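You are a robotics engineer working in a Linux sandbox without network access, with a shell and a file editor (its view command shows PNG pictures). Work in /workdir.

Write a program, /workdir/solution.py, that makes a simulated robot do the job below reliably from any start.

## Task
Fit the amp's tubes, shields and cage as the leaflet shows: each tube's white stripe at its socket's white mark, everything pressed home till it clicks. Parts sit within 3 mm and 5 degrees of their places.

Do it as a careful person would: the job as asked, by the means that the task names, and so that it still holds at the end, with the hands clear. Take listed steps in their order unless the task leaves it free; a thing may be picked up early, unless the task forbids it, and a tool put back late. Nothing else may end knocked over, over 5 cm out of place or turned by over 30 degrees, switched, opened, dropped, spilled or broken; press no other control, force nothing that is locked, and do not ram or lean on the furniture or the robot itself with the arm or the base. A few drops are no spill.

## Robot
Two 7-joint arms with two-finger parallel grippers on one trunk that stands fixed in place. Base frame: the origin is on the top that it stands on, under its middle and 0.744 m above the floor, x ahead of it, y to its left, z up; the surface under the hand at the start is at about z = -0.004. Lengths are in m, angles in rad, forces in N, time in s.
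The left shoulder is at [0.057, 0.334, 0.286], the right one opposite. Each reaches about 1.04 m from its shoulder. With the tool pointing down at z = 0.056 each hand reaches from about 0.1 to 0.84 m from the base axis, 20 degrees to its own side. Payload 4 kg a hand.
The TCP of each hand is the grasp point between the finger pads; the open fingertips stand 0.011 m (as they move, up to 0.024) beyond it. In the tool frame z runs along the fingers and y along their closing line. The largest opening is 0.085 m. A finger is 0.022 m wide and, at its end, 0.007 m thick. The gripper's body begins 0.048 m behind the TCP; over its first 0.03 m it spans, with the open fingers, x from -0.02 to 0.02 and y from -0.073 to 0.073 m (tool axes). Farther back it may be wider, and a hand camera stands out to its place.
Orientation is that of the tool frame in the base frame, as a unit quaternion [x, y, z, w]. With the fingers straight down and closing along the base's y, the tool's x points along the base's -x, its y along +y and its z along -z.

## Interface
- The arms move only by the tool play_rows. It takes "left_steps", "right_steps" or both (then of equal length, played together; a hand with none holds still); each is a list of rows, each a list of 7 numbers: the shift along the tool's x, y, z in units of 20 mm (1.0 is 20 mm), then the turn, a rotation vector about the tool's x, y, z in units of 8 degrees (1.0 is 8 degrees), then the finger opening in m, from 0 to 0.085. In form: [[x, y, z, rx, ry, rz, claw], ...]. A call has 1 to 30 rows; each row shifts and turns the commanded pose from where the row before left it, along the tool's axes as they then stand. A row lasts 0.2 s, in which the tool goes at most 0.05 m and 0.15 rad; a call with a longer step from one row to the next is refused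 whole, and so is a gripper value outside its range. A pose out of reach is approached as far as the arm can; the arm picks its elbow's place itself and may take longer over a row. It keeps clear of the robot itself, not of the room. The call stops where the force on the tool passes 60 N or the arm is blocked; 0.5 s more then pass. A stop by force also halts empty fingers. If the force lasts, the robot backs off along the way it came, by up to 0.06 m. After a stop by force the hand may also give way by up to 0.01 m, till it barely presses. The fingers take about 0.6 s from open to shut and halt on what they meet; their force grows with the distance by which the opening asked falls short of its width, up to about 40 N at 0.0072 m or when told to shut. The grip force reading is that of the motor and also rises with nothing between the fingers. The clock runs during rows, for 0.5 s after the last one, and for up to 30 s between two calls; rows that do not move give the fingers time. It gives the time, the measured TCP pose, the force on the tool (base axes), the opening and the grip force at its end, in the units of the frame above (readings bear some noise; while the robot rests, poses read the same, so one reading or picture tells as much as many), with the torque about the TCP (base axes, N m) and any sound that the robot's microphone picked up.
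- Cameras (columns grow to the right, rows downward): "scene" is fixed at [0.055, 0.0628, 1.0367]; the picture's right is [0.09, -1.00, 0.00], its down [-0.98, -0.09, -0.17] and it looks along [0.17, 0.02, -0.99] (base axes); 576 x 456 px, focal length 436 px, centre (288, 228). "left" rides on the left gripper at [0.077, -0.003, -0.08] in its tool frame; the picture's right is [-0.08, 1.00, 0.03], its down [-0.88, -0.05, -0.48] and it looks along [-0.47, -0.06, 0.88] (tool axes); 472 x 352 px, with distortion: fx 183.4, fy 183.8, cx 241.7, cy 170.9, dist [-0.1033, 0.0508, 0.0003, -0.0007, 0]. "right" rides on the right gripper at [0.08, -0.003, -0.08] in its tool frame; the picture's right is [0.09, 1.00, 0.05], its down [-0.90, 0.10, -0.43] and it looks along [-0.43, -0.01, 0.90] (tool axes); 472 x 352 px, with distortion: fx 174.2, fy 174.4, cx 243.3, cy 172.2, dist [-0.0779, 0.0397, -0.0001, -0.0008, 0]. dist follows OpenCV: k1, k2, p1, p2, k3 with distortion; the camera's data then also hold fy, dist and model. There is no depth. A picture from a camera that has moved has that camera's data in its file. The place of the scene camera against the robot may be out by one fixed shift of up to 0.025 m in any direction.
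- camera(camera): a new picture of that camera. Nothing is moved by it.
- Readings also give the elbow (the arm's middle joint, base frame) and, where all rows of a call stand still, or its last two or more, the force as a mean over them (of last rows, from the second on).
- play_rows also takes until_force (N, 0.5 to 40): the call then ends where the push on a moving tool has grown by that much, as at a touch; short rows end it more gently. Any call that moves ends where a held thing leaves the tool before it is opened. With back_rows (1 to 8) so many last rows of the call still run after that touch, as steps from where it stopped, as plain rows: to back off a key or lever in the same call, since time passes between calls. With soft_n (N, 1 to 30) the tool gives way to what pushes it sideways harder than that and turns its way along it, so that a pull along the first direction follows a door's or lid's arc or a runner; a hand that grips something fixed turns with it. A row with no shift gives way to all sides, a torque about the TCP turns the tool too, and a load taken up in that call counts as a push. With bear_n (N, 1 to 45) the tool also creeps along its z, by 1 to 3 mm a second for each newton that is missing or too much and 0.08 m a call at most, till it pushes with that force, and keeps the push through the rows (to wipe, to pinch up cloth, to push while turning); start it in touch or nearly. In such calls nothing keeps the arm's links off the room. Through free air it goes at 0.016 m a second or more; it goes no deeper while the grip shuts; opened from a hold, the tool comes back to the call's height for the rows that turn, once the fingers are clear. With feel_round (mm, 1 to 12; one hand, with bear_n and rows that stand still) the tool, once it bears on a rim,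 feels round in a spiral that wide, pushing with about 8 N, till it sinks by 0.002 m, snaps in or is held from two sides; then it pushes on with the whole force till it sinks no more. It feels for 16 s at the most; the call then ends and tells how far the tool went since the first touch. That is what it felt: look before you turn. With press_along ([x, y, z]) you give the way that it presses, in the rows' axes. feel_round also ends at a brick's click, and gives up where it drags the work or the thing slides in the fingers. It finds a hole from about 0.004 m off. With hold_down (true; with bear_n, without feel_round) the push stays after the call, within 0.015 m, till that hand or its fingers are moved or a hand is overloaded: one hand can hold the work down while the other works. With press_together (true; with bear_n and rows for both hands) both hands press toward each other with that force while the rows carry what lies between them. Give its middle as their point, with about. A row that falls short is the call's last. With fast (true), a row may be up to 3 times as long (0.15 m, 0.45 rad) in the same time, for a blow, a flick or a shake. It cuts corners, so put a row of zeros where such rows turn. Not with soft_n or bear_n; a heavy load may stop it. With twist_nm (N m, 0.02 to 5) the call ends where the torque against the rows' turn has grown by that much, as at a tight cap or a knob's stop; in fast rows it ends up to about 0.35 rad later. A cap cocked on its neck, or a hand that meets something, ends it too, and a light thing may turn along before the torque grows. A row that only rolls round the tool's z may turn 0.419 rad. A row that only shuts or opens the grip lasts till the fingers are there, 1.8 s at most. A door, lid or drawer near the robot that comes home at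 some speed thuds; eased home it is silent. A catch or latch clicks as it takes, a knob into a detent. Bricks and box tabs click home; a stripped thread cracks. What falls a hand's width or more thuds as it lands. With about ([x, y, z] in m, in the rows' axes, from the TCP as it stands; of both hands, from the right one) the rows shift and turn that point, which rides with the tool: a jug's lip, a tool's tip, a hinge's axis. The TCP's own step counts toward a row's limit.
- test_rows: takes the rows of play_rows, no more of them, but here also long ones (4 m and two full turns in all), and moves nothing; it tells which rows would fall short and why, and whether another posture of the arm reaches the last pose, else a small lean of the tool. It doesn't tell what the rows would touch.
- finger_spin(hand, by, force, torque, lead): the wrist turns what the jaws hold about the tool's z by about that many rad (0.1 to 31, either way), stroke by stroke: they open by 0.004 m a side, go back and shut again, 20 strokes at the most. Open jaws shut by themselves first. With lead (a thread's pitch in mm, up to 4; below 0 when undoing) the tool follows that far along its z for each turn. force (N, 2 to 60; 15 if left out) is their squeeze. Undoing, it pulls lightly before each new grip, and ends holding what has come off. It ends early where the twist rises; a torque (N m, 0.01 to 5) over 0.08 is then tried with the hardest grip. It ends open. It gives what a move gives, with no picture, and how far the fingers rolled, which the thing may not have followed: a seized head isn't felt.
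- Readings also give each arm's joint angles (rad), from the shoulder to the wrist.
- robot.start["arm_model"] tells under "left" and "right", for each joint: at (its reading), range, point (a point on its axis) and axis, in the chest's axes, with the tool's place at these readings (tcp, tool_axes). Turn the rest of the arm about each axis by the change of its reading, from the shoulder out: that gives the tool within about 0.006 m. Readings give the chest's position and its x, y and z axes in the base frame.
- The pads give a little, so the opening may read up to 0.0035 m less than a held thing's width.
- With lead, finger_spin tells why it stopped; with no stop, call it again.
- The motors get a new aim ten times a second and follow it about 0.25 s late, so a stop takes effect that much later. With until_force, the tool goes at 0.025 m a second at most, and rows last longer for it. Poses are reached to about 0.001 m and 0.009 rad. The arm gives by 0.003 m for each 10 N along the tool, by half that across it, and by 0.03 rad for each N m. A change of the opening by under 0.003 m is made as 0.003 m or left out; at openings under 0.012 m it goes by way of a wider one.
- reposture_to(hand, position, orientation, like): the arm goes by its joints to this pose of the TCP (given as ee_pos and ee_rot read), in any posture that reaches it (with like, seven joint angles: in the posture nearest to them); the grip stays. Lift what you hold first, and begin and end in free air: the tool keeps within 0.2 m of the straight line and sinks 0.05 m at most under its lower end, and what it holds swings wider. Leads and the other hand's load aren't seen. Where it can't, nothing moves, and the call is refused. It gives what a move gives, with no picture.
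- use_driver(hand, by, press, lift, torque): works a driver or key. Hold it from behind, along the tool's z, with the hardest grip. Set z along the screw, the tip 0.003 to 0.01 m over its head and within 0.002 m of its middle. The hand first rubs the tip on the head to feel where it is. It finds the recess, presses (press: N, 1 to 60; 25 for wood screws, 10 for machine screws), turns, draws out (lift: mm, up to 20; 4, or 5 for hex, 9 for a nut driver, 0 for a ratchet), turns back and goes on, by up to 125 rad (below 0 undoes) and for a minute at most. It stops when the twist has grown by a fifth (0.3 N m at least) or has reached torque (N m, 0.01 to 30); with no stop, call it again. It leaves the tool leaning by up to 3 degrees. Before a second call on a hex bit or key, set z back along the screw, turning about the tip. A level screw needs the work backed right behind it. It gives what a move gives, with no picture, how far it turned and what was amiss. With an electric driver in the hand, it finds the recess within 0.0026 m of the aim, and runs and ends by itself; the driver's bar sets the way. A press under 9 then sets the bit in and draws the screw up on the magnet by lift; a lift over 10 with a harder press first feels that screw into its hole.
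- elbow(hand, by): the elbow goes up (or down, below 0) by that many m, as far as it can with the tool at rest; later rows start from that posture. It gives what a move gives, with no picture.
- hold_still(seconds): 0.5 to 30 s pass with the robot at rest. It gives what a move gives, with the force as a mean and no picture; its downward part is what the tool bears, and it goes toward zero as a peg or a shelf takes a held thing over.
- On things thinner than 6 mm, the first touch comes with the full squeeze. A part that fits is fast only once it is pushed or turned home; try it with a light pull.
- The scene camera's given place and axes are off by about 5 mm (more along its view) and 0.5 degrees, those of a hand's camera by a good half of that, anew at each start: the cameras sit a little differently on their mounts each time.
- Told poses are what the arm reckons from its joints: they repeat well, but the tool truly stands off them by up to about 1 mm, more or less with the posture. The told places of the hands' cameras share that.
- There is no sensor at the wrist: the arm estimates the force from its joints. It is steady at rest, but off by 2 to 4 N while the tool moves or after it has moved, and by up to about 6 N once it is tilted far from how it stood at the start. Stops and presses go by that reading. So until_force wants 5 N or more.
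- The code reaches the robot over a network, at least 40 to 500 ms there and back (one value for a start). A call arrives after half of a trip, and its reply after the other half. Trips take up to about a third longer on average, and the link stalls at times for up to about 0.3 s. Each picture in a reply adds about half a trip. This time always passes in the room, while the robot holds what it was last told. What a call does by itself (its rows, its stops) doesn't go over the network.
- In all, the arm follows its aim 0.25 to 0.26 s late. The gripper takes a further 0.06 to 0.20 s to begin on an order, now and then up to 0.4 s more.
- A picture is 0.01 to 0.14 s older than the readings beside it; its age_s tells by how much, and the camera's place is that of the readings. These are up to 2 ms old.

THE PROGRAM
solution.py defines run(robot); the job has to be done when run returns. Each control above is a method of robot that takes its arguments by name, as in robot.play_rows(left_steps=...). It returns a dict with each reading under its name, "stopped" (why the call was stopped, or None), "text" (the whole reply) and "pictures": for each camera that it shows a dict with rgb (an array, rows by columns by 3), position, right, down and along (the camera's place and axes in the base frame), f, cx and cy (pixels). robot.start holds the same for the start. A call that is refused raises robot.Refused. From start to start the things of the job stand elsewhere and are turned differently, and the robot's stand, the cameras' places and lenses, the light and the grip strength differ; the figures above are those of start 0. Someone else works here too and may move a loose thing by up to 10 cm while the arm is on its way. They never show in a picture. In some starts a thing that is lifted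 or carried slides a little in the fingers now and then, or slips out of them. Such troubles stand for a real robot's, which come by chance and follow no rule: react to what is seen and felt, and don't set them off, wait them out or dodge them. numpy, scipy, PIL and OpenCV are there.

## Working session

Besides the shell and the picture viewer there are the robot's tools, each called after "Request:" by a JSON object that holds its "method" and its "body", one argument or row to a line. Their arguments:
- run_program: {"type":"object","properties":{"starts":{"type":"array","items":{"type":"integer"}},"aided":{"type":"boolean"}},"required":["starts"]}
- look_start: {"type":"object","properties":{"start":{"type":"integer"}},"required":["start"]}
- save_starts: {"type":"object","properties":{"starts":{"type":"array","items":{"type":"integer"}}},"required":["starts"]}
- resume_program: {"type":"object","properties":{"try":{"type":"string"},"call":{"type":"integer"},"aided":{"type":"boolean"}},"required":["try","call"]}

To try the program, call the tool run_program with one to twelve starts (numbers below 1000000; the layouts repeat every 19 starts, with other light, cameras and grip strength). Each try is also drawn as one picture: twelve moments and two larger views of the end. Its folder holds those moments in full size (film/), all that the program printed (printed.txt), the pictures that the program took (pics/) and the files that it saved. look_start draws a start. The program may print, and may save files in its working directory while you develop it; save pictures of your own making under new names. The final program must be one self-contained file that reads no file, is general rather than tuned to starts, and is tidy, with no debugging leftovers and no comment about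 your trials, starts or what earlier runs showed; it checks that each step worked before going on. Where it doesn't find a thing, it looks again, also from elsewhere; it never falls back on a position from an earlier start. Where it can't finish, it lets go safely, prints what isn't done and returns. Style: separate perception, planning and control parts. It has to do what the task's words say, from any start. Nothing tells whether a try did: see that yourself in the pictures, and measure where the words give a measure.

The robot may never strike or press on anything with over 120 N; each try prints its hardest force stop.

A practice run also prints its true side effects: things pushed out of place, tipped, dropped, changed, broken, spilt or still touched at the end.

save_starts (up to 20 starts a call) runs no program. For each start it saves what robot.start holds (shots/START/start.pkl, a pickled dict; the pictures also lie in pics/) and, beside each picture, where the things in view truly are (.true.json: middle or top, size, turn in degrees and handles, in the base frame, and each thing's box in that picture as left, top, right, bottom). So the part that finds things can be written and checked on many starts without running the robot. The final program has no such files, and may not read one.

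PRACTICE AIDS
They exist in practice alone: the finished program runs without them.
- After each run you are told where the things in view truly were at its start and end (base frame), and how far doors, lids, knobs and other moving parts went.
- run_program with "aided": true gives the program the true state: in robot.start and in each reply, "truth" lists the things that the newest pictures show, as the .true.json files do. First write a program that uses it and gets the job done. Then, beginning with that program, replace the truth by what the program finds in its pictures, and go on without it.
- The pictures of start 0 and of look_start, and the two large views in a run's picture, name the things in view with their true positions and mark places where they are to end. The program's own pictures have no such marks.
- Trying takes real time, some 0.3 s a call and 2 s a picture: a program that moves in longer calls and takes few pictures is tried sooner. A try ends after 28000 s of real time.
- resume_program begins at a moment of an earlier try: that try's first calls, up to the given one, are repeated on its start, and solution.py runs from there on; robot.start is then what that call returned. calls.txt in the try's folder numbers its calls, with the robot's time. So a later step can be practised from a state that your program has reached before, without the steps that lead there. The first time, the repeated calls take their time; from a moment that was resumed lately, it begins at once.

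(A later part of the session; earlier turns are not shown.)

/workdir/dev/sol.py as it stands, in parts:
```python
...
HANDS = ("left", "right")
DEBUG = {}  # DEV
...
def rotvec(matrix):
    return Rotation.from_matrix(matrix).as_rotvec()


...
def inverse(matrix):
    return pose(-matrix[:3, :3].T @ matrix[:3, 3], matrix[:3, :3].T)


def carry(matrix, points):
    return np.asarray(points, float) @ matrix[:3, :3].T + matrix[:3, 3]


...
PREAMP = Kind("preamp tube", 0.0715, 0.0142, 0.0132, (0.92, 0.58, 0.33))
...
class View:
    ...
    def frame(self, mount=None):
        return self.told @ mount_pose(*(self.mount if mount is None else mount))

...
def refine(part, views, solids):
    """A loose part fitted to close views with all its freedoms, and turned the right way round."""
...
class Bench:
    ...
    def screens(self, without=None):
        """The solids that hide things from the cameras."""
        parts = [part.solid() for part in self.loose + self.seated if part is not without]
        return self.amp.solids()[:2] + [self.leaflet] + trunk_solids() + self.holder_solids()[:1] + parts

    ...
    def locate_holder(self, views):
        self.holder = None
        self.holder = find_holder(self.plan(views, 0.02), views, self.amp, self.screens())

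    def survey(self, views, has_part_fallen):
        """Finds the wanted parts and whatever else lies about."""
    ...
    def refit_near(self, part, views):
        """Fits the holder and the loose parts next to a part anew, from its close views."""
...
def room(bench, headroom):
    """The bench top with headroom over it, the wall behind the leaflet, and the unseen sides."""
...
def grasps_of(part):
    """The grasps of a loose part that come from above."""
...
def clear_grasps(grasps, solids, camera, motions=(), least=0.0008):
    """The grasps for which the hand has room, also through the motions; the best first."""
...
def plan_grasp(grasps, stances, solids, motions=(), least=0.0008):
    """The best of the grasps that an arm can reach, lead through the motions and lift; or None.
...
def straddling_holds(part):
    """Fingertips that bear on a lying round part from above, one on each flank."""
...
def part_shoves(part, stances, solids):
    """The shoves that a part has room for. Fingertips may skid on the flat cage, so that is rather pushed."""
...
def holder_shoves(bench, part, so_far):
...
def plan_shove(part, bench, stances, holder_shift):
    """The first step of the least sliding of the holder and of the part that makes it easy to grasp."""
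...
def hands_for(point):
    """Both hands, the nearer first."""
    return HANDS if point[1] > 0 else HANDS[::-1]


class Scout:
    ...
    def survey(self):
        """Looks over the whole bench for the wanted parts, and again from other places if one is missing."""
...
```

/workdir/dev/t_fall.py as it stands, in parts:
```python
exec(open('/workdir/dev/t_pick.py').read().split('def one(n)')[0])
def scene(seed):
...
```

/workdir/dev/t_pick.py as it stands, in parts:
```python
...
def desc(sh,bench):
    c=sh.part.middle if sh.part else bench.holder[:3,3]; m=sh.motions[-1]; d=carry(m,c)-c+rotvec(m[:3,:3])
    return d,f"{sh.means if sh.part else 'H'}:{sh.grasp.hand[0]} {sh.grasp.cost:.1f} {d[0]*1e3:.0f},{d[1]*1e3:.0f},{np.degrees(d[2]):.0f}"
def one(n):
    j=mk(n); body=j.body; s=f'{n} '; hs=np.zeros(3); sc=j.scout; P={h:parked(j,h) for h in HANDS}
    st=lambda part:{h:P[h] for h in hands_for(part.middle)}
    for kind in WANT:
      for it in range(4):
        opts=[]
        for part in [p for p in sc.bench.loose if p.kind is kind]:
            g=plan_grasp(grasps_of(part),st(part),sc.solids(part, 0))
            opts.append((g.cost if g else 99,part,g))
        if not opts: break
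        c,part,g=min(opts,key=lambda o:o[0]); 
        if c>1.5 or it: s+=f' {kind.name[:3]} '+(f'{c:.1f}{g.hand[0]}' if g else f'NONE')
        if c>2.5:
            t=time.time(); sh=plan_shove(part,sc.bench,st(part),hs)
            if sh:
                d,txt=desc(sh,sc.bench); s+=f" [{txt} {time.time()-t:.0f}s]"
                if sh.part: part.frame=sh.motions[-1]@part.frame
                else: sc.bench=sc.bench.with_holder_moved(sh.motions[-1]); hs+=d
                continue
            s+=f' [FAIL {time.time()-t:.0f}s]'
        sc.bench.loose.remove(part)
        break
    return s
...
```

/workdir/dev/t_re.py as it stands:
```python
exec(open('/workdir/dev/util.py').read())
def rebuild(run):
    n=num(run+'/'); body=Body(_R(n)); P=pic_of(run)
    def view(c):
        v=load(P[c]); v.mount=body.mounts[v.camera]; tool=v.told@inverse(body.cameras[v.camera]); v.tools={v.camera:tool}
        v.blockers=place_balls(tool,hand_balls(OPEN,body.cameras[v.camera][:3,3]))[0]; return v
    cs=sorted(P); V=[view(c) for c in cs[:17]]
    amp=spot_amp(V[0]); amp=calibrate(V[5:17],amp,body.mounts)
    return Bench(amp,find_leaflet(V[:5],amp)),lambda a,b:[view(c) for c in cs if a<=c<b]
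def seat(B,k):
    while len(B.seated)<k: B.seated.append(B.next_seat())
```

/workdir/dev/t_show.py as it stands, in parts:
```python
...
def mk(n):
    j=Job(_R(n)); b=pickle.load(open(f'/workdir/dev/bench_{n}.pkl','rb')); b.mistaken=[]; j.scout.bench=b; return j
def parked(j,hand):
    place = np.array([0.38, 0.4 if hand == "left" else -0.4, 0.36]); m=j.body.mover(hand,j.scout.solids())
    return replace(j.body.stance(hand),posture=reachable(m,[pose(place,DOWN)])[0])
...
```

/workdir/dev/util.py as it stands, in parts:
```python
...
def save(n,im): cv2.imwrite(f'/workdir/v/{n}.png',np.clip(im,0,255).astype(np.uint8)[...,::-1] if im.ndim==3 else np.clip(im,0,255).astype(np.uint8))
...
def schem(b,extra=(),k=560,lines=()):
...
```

View /workdir/v/a.png

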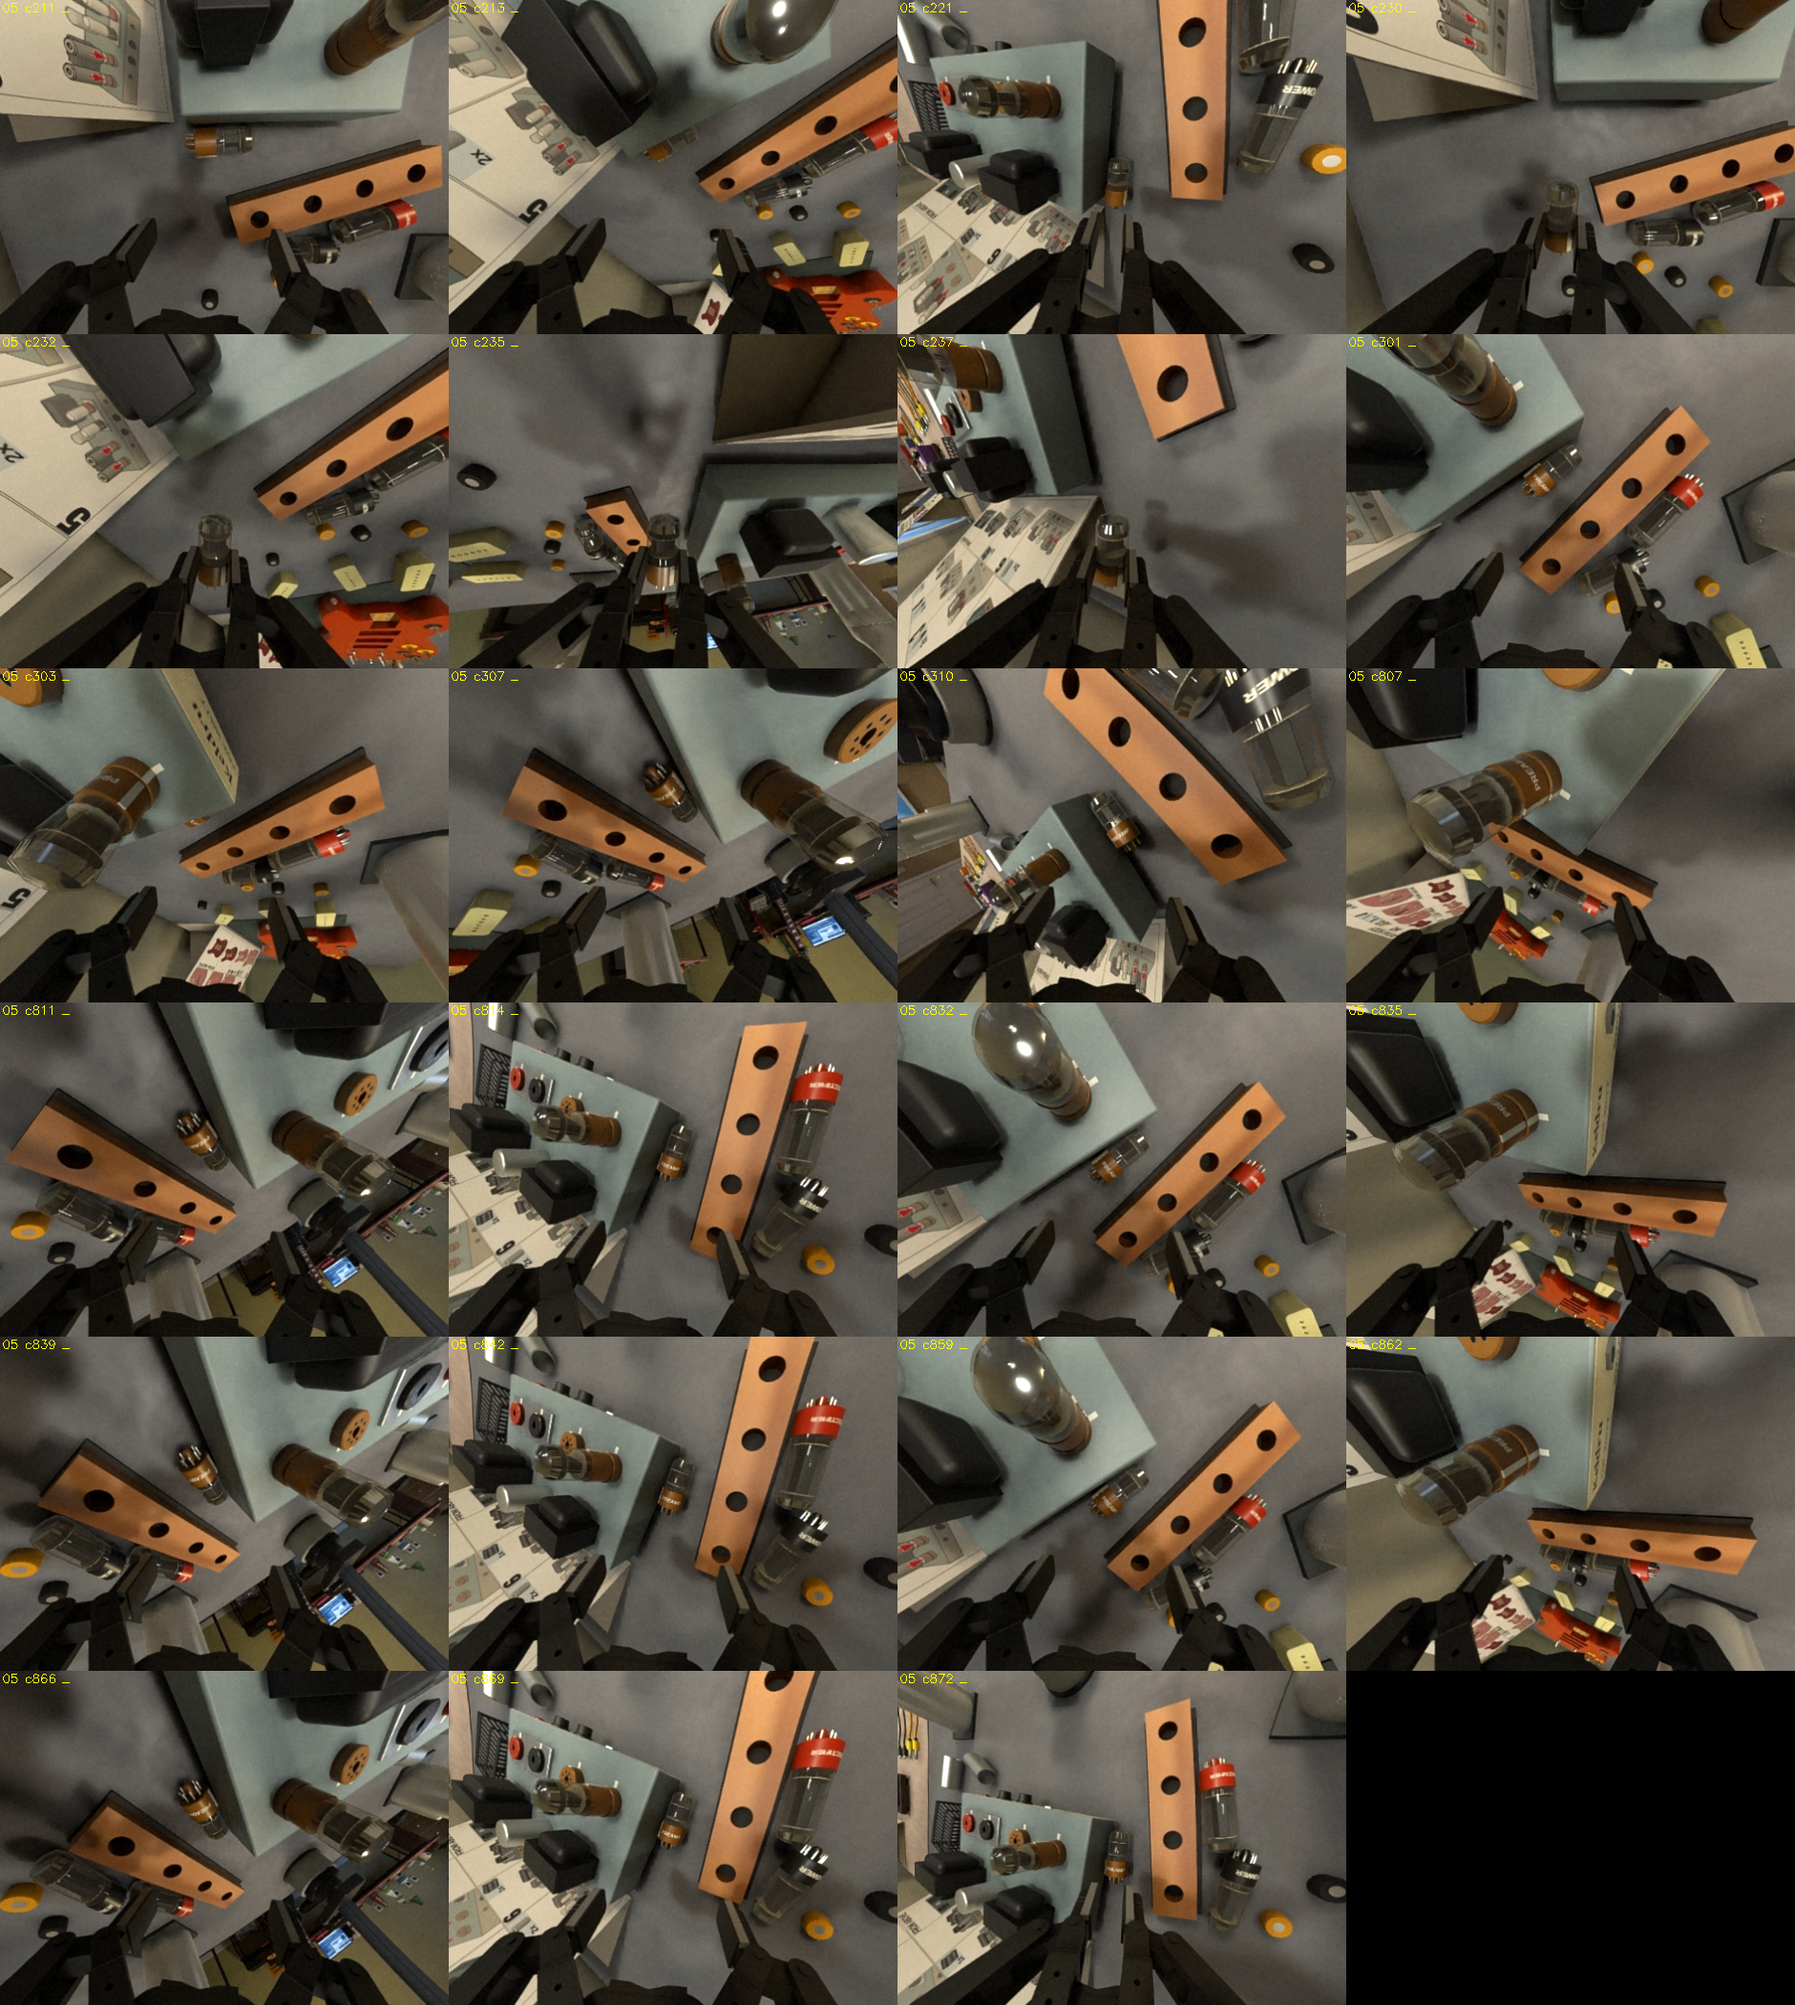

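```bash
cd /workdir && cat src/q_shove.py; grep -h " shove " runs/03*/log.txt | grep -v cage | grep -e press | cut -d' ' -f6- | cut -c1-200 | head -20
```

```text
# ======================================================================================
# Planning: making room to grasp a part
# ======================================================================================

HOLDER_LEEWAY = (0.038, np.radians(21))
STAGES = np.linspace(0, 1, 9)


@dataclass
class Shove:
    """A slide of a part, or else of the holder, over the bench.

    By one of the holds a hand is to "grip" the thing, to "press" on it or to "push" its side.
    """
    part: Part
    means: str
    holds: list
    motions: np.ndarray
    cost: float
    grasp: Grasp = None


def straddling_holds(part):
    """Fingertips that bear on a lying round part from above, one on each flank."""
    down = axes_from(part.axis, -EZ)[:, 0]
    for height, roll, pitch in grid((0.016, 0.026, 0.038, 0.05, 0.06), 0.2 * np.arange(-3, 4), 0.3 * np.arange(-3, 4)):
        across = turn(part.axis * roll) @ down
        tips = part.point(EZ * height) - across * (0.75 * part.radius + 0.011 * abs(np.sin(pitch)))
        forward, opening = np.cos(pitch) * across + np.sin(pitch) * part.axis, 1.3 * part.radius
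        for tool in jaws_at(tips, forward, np.cross(across, part.axis), opening):
            yield Grasp(tool, opening, opening, 3 * abs(roll) + 2 * abs(pitch) + 20 * abs(height - 0.038))


def pressing_holds(cage):
    """Spread fingertips that bear on the flat cage from above."""
    for angle, pitch in grid(angles_to(180, 30), (0, 0.35, -0.35)):
        tips, closing = cage.middle + EZ * (cage.radius + 0.011 * abs(np.sin(pitch))), heading(angle)
        for tool in jaws_at(tips, turn(closing * pitch) @ -EZ, closing, 0.08):
            yield Grasp(tool, 0.08, 0.08, abs(pitch))


def pushing_holds(cage, ahead):
    """Spread fingers behind the flat cage."""
    closing, depth = np.cross(EZ, ahead), np.abs(ahead @ cage.frame[:3, :3]) @ cage.solid().half
    for pitch in (0, 0.3, 0.6):
        forward = np.sin(pitch) * ahead - np.cos(pitch) * EZ
        for tool in jaws_at(cage.middle - (depth + 0.018) * ahead, forward, closing, 0.07):
            yield Grasp(tool, 0.07, 0.07, abs(pitch - 0.2))


def gripping_holds(part):
    """Shallow grips on the upper end of a part that stands on end, or of the cage on its narrow side."""
    width, is_round = 2 * part.radius, part.kind is not CAGE
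    for closing in heading(angles_to(180, 20)) if is_round else [part.frame[:3, 0]]:
        for aside, pitch, depth in grid([0] if is_round else (0, 0.04, -0.04), np.linspace(-1, 1, 7), (0.012, 0.006)):
            forward = turn(closing * pitch) @ -EZ
            tips = part.middle + aside * np.cross(EZ, closing) + (part.half_height - depth) * EZ + 0.008 * forward
            for tool in jaws_at(tips, forward, closing, width):
                yield Grasp(tool, width + 0.014, width, 15 * abs(aside) + abs(pitch) + 50 * (0.012 - depth))


def holder_grasps(holder, scale):
    width = 2 * scale * HOLDER[1, 1]
    for along, pitch in grid(np.linspace(-0.1, 0.1, 11), (0, 0.3, -0.3, 0.55, -0.55)):
        for tool in jaws_at(scale * np.array([along, 0, 0.013]), turn(EY * pitch) @ -EZ, EY, width):
            yield Grasp(holder @ tool, width + 0.016, width, 6 * abs(along) + abs(pitch))


def straight_ways(lengths, degrees, along):
    """Ways in stages (x, y, angle) to all sides, each with a steady turn."""
    ways = grid(lengths, np.arctan2(along[1], along[0]) + angles_to(360, 22.5), np.radians(degrees))
    ends = np.unique((ways[:, :1] * heading(ways[:, 1]) + ways[:, 2:] * EZ).round(6), axis=0)
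    return ends[ends.any(1), None] * STAGES[:, None]


def curved_ways(ahead):
    """Ways in stages that start out in one direction and turn as they bend."""
    lengths, bends = grid(np.arange(0.02, 0.2, 0.02), (1e-4, 3.5, -3.5, 7, -7)).T[..., None, None]
    angles = lengths * bends * STAGES[:, None]
    return (np.sin(angles) * ahead + (1 - np.cos(angles)) * np.cross(EZ, ahead)) / bends + angles * EZ


def free_slides(balls, centre, ways, solids):
    """Those of the ways about a centre that run the balls into nothing: the motions of each, and its cost."""
    if not len(ways):
        return []
    motions = np.tile(np.eye(4), ways.shape[:2] + (1, 1))
    motions[..., :3, :3] = turn(ways.reshape(-1, 3) * EZ).reshape(ways.shape + (3,))
    motions[..., :3, 3] = ways * [1, 1, 0] + centre - motions[..., :3, :3] @ centre
    placed = place_balls(motions, balls)
    free = np.ones(len(ways), bool)
    for solid in solids:
        gaps = gap_to_solids(placed, [solid], 0.01).reshape(ways.shape[:2])
        free &= gaps.min(1) >= min(gaps[0, 0] - 0.0005, 0.006)
    ends = ways[free, -1]
    return zip(motions[free, 1:], 0.8 + 20 * np.hypot(*ends.T[:2]) + np.abs(ends[:, 2]))


def rim_balls(solid):
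    """Small balls along a box's edges."""
    points = carry(solid.frame, np.vstack([box_outline(sign * np.ones(3), -solid.half, solid.half, 0.04)
                                           for sign in (1, -1)]).reshape(-1, 3))
    return np.unique(np.column_stack([points, np.full(len(points), 0.001)]).round(5), axis=0)


def part_shoves(part, stances, solids):
    """The shoves that a part has room for. Fingertips may skid on the flat cage, so that is rather pushed."""
    degrees = range(-120, 121, 30) if part.kind is CAGE else range(-60, 61, 30) if part.is_lying else [0]
    ways = straight_ways((0, 0.015, 0.03, 0.05, 0.08, 0.12, 0.17), degrees, part.frame[:3, 2 * part.is_lying])
    if part.kind is CAGE and abs(part.frame[2, 0]) > 0.7:
        sides = heading(np.arctan2(part.axis[1], part.axis[0]) + angles_to(360, 90))
        options = [("push", list(pushing_holds(part, ahead)), curved_ways(ahead), 0.8) for ahead in sides]
        options += [("press", list(pressing_holds(part)), ways, 3.5)]
    elif part.kind is not CAGE and part.is_lying:
        options = [("press", list(straddling_holds(part)), ways, 0.8)]
    else:
        options = [("grip", list(gripping_holds(part)), ways, 0.8)]
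    balls = rim_balls(part.solid()) if part.kind is CAGE else part_balls(part) - [0, 0, 0, 0.002]
    for means, holds, ways, trouble in options:
        x, y, _ = (part.middle + ways[:, -1]).T
        in_reach = (x > min(0.12, part.middle[0] - 0.001)) & (np.abs(y) < max(0.42, abs(part.middle[1]) + 0.001))
        if plan_grasp(holds, stances, solids):
            for motions, cost in free_slides(balls, part.middle, ways[in_reach], solids):
                yield Shove(part, means, holds, motions, cost + trouble)


def holder_shoves(bench, part, so_far):
    if bench.holder is None or bench.holder_solids()[0].distance(part.middle) > 0.1:
        return
    ways = straight_ways((0, 0.018, 0.036), range(-20, 21, 10), bench.holder[:3, 0])
    total = ways[:, -1] + so_far
    ways = ways[(np.hypot(*total.T[:2]) < HOLDER_LEEWAY[0]) & (np.abs(total[:, 2]) < HOLDER_LEEWAY[1])]
    rest = replace(bench, holder=None, loose=[part for part in bench.loose if not bench.in_holder(part)])
    outline = block(bench.holder, *bench.amp.scale * (HOLDER_PAD + [(0, 0, 0.008), (0, 0, 0.012)]))
    holds = list(holder_grasps(bench.holder, bench.amp.scale))
    for motions, cost in free_slides(rim_balls(outline), bench.holder[:3, 3], ways, room(rest, 0) + rest.solids()):
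        yield Shove(None, "grip", holds, motions, cost)


def plan_shove(part, bench, stances, holder_shift):
    """The first step of the least sliding of the holder and of the part that makes it easy to grasp."""
    def is_feasible(shove):
        if shove.part is None:
            others = room(bench, 0) + replace(bench, holder=None).solids()
            shove.grasp = plan_grasp(shove.holds, stances, others, shove.motions, 0.002)
        else:
            shove.grasp = plan_grasp(shove.holds, stances, solids, shove.motions)
        return shove.grasp is not None

    easy = [grasp.moved(inverse(part.frame)) for grasp in grasps_of(part)
            if grasp.cost < 1.7 and grasp.opening > grasp.width + 0.015]
    easy = list({tuple(grasp.tool[:3, :3].round(2).ravel()): grasp
                 for grasp in sorted(easy, key=lambda grasp: -grasp.cost)}.values())
    is_loose = part.is_lying or not (bench.in_holder(part) or bench.amp.is_under(part.middle))
    queue = [[]] + [[shove] for shove in holder_shoves(bench, part, holder_shift)]
    for _ in range(2500):
        if not queue:
            break
        shoves = queue.pop(np.argmin([sum(shove.cost for shove in shoves) for shoves in queue]))
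        after = bench.with_holder_moved(shoves[0].motions[-1]) if shoves and shoves[0].part is None else bench
        moved = after.loose[bench.loose.index(part)]
        solids = room(after, 0) + after.solids(moved)
        if shoves and shoves[-1].part is not None:
            moved = moved.moved(shoves[-1].motions[-1])
        elif is_loose and not (shoves and part.kind is CAGE):
            queue += [shoves + [shove] for shove in part_shoves(moved, stances, solids)]
        then = shoves and plan_grasp([grasp.moved(moved.frame) for grasp in easy], stances, solids, least=0.0025)
        if then and then.cost < 2.9 and all(map(is_feasible, shoves)):
            DEBUG["shoves"] = shoves, _  # DEV
            return shoves[0]
    return None
shove  what=shield means=press plan=[-0.0253 -0.0161] turn=0 stopped=None force=[-0.1  1.4  5.8] went=[-0.026  -0.0164  0.0001]
shove  what=shield means=press plan=[-0.0653  0.1007] turn=0 stopped=None force=[ 1.6 -5.1  5.8] went=[-0.0654  0.102  -0.0004]
shove  what=shield means=press plan=[-0.0298 -0.0032] turn=0 stopped=None force=[2.5 1.  6.7] went=[-0.0275 -0.0023 -0.0004]
shove  what=shield means=press plan=[ 0.141 -0.095] turn=0 stopped=None force=[-5.  -0.3 10.1] went=[ 0.1375 -0.0948 -0.0002]
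shove  what=shield means=press plan=[-0.0491 -0.0093] turn=0 stopped=None force=[ 0.1 -1.3  2.7] went=[-0.0501 -0.0097 -0.0023]
shove  what=shield means=press plan=[-0.0249 -0.0167] turn=0 stopped=None force=[3.7 1.2 9.9] went=[-0.0233 -0.0162 -0.0001]
shove  what=shield means=press plan=[0.0132 0.0072] turn=0 stopped=None force=[-4.5  0.6  7.1] went=[ 0.0122  0.0062 -0.0002]
shove  what=shield means=press plan=[-0.0274 -0.0123] turn=0 stopped=None force=[ 0.8 -0.3  9.2] went=[-0.0269 -0.0111 -0.0001]
shove  what=shield means=press plan=[ 0.017 -0.047] turn=0 stopped=None force=[-1.8  1.7  4.9] went=[ 0.0168 -0.0456 -0.0002]
shove  what=shield means=press plan=[-0.0008 -0.015 ] turn=0 stopped=None force=[-1.4  3.3 10.2] went=[ 0.0004 -0.0111 -0.0004]
shove  what=shield means=press plan=[-0.0032  0.0018] turn=30 stopped=None force=[-0.8 -1.2  7.3] went=[-0.0025  0.0032 -0.0001]
shove  what=shield means=press plan=[ 0.0007 -0.015 ] turn=0 stopped=None force=[-0.8  2.  10.8] went=[ 0.0016 -0.0123  0.    ]
shove  what=shield means=press plan=[-0.0107 -0.028 ] turn=0 stopped=None force=[-1.   3.9  5.9] went=[-0.0106 -0.0268  0.    ]
shove  what=shield means=press plan=[ 0.006  -0.0036] turn=-30 stopped=None force=[2.  0.4 7.1] went=[ 0.006  -0.0048  0.0018]
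shove  what=shield means=press plan=[ 0.012 -0.009] turn=0 stopped=None force=[-0.2 -0.4  6.5] went=[ 0.0109 -0.0086 -0.0002]
shove  what=shield means=press plan=[0.0114 0.0178] turn=-30 stopped=None force=[-0.3  3.8  6.8] went=[0.0114 0.0174 0.0002]
shove  what=shield means=press plan=[0.0078 0.0128] turn=0 stopped=None force=[-5.3 -0.9 14.1] went=[0.0062 0.0123 0.0012]
shove  what=shield means=press plan=[0.002  0.0092] turn=-30 stopped=None force=[-2.1 -0.7  8.9] went=[ 0.0026  0.0077 -0.0003]
shove  what=shield means=press plan=[0.0494 0.008 ] turn=0 stopped=None force=[-3.8  1.7  9.4] went=[ 0.0471  0.0072 -0.0004]
shove  what=shield means=press plan=[ 0.0075 -0.029 ] turn=0 stopped=None force=[-0.5  3.1  6.7] went=[ 0.0074 -0.0283 -0.0003]
```

```bash
cd /workdir && cat > dev/x105.py <<'EOF'
exec(open('/workdir/dev/t_re.py').read())
B,V=rebuild('041_start105'); seat(B,1)
v=V(241,300); B.locate_holder(v); B.survey(v,False)
print([(p.kind.name,round(p.score,2),p.middle) for p in B.loose])
p=[p for p in B.loose if p.kind is PREAMP][0]; f=refine(p,V(300,311),B.screens(p)); p.frame=f.frame; B.refit_near(p,V(300,311))
print(f.score,f.middle,f.axis, carry(inverse(B.amp.frame),f.middle),B.amp.frame[:3,:3].T@f.axis,B.amp.scale)
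pickle.dump(B,open('/workdir/dev/bench_105.pkl','wb'))
save('a',schem(B))
EOF
time python3 dev/x105.py
```

```text
[('cage', np.float64(0.46), array([ 0.3444, -0.2797,  0.0205])), ('rectifier', np.float64(0.42), array([0.1896, 0.2529, 0.0101])), ('preamp tube', np.float64(0.45), array([0.2742, 0.1584, 0.0084])), ('power tube', np.float64(0.38), array([0.2699, 0.2901, 0.0097])), ('shield', np.float64(0.47), array([ 0.2045, -0.3394,  0.0126])), ('shield', np.float64(0.45), array([ 0.1848, -0.2004,  0.0126]))]
0.3516732107992913 [0.2746 0.1586 0.0099] [-0.9915 -0.1297  0.0073] [-0.0046  0.1655  0.0156] [-0.9952 -0.098   0.0073] 0.9907762200802821
real	0m48.344s
user	0m46.525s
sys	0m0.842s
```

View /workdir/v/a.png

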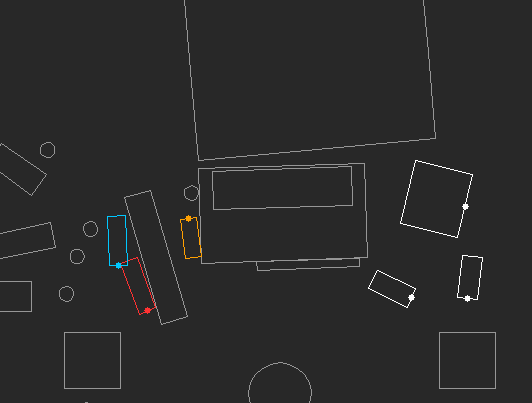

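```bash
cd /workdir && cat > dev/x105b.py <<'EOF'
exec(open('/workdir/dev/t_pick.py').read().split('def one(n)')[0])
j=mk(105); sc=j.scout; B=sc.bench; P={h:parked(j,h) for h in HANDS}
part=[p for p in B.loose if p.kind is PREAMP][0]; st={h:P[h] for h in hands_for(part.middle)}
solids=sc.solids(part,0); cam=P['left'].camera
print('grasp',plan_grasp(grasps_of(part),st,solids))
H=list(straddling_holds(part)); c=clear_grasps(H,solids,cam); print('holds',len(c),[round(g.cost,1) for g in c[:8]])
for name,ss in (('no holder',room(B,0)+replace(B,holder=None).solids(part)),('no seated',room(B,0)+replace(B,seated=[]).solids(part))):
    print(name,len(clear_grasps(H,ss,cam)),len(clear_grasps(grasps_of(part),ss,cam)))
S=list(part_shoves(part,st,solids)); print(len(S),[np.round(1000*(carry(s.motions[-1],part.middle)-part.middle)[:2]).tolist()+[round(np.degrees(rotvec(s.motions[-1][:3,:3])[2]))] for s in S])
S2=list(holder_shoves(B,part,np.zeros(3))); print(len(S2))
t=time.time(); sh=plan_shove(part,B,st,np.zeros(3)); print(sh and [desc(s,B)[1] for s in DEBUG['shoves'][0]],sh and DEBUG['shoves'][1],time.time()-t)
EOF
time python3 dev/x105b.py
```

```text
Traceback (most recent call last):
  File "/workdir/dev/x105b.py", line 3, in <module>
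    part=[p for p in B.loose if p.kind is PREAMP][0]; st={h:P[h] for h in hands_for(part.middle)}
         ~~~~~~~~~~~~~~~~~~~~~~~~~~~~~~~~~~~~~~~~^^^
IndexError: list index out of range

real	0m0.575s
user	0m0.478s
sys	0m0.076s
```

```bash
cd /workdir && grep -n "KN\|reduce" dev/util.py | head; sed -i 's/^part=\[p for p in B.loose/for p in B.loose+B.seated: p.kind=[k for k in TUBES+(SHIELD,CAGE) if k.name==p.kind.name][0]\npart=[p for p in B.loose/' dev/x105b.py; time python3 dev/x105b.py
```

```text
35:KN={'preamp tube':PREAMP,'power tube':POWER,'rectifier tube':RECTIFIER,'tube shield':SHIELD,'tube cage':CAGE}
grasp None
holds 125 [np.float64(1.2), np.float64(1.2), np.float64(1.4), np.float64(1.4), np.float64(1.4), np.float64(1.4), np.float64(1.6), np.float64(1.6)]
no holder 128 0
no seated 125 0
16 [[-29.0, 8.0, 0], [-14.0, 4.0, 0], [-12.0, 9.0, 0], [-7.0, 13.0, 0], [-7.0, 13.0, 30], [-2.0, 15.0, 0], [-2.0, 15.0, 30], [4.0, 14.0, 0], [4.0, 14.0, 30], [9.0, 12.0, 0], [13.0, 7.0, 0], [15.0, 2.0, 0], [18.0, 24.0, 0], [26.0, 15.0, 0], [26.0, 15.0, 30], [43.0, 25.0, 30]]
5
None None 1.3212299346923828
real	0m2.605s
user	0m2.521s
sys	0m0.071s
```

```bash
cd /workdir && (time timeout 570 python3 dev/t_fall.py 0 400 > /tmp/fall0.txt); wc -l /tmp/fall0.txt; grep FAIL /tmp/fall0.txt | cut -c1-150
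```

```text
400 /tmp/fall0.txt
263 cag lie [0.13 0.07] none [push:r 2.0 41,-44,0] 1.4l NOROUTE FAIL 5s
real	4m29.774s
user	8m43.133s
sys	0m7.301s
```

```bash
cd /workdir && cmp solution.py dev/final_041.py && wc -l solution.py && grep -n "def shove" -A70 src/t_hands.py
```

```text
3093 solution.py
114:    def shove(self, shove):
115-        """Slides the holder or a part. Fingertips that press on the cage stir it, so that it follows their turn."""
116-        body, bench, hand, part = self.body, self.scout.bench, shove.grasp.hand, shove.part
117-        self.take_hold(shove)
118-        start, aim = body.tool(hand), body.aims[hand]
119-        stations = [aim] + [motion @ aim for motion in shove.motions]
120-        path = [step for a, b in zip(stations, stations[1:]) for step in interpolate(a, b, 0.004, 0.025)]
121-        rise = 0.003 * (shove.means == "grip" and part is not None)
122-        stir = 0.005 * (shove.means == "press" and part.kind is CAGE)
123-        path = [pose(stir * heading(i) + rise * EZ) @ step for i, step in enumerate(path)] + path[-1:]
124-        stopped = (  # DEV
125-        body.play(hand, path, until_force=22)
126-        )  # DEV
127-        motion = on_level(body.tool(hand) @ inverse(start), start[:3, 3])
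128-        note("shove", what=part and part.kind.name, means=shove.means, plan=(stations[-1] - aim)[:2, 3], turn=np.degrees(rotvec(shove.motions[-1][:3, :3])[2]), stopped=stopped, force=body.force(hand), went=body.tool(hand)[:3, 3] - start[:3, 3], views=[body.picture(hand)])  # DEV
129-        if shove.means == "grip":
130-            body.grip(hand, shove.grasp.opening)
131-        elif shove.means == "push":
132-            body.shift(hand, 0.005 * unit(stations[-2][:3, 3] - stations[-1][:3, 3]))
133-        else:
134-            body.shift(hand, EZ * 0.018, 0.004)
135-        body.back_off(hand)
136-        if part is None:
137-            self.holder_shift += carry(motion, bench.holder[:3, 3]) - bench.holder[:3, 3] + rotvec(motion[:3, :3])
138-            bench.move_holder(motion)
139-        else:
140-            part.frame = motion @ part.frame
141-
142-    # ---- between the hands
143-
144-    def hand_over(self):
145-        """Passes the held part to the other hand, which takes it by its free end.
146-
147-        If there seems to be no way to do so, the hold may have been misjudged, and is measured again.
148-        """
149-        body, scout, giver, taker = self.body, self.scout, self.hand, other(self.hand)
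150-        self.sight = None
151-        scout.park(taker)
152-        body.grip(taker, OPEN)
153-        offers = partial(plan_handovers, self.held, body.stance(giver), body.stance(taker), scout.bench)
154-        if (offer := body.choose(chain(offers((0.07, -0.07)), offers((0,))))) is None:
155-            _, views = self.show()
156-            self.hold(giver, self.as_grasped)
157-            self.refit_held(views, FOUND)
158-            raise Setback("the hands find no place to meet")
159-        scout.travel(giver, *offer)
160-        part = self.held.moved(body.tool(giver))
161-        way_in = receiving_grasps(part, body.tool(giver))[0].tool[:3, 2]
162-        round_axis = axes_from(-way_in, body.tool(giver)[:3, 2]) * (0.24 if part.kind is CAGE else 0.17)
163-        views = []
164-        for sign in (1, -1):
165-            bearings = np.radians(grid((35, 50, 65), (60 * sign, 90 * sign, 30 * sign)))
166-            offsets = [round_axis @ bearing(around, up) for up, around in bearings]
167-            views += scout.look(taker, part.middle, in_plain_sight(part.middle, offsets, scout.solids()))
168-        self.refit_held(views + [body.picture(giver)])
169-        part = self.held.moved(body.tool(giver))
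170-        grasp = plan_receipt(part, body.stance(giver), body.stance(taker), scout.solids())
171-        if grasp is None:
172-            raise Setback(f"the {taker} hand can't get at the {part.kind.name}")
173-        scout.travel(taker, grasp.approach, grasp.posture)
174-        self.refit_held(views + [body.picture(hand) for hand in HANDS])
175-        offered = self.held.moved(body.tool(giver))
176-        body.grip(taker, grasp.opening)
177-        self.reach_in(taker, grasp.moved(offered.frame @ inverse(part.frame)))
178-        self.let_go(0.018)
179-        self.hold(taker, offered.moved(inverse(body.aims[taker])))
180-        scout.park(giver)
181-
182-    def regrip(self):
183-        """Takes the held tube anew, by its flats, while the other hand holds it."""
184-        self.hand_over()
```

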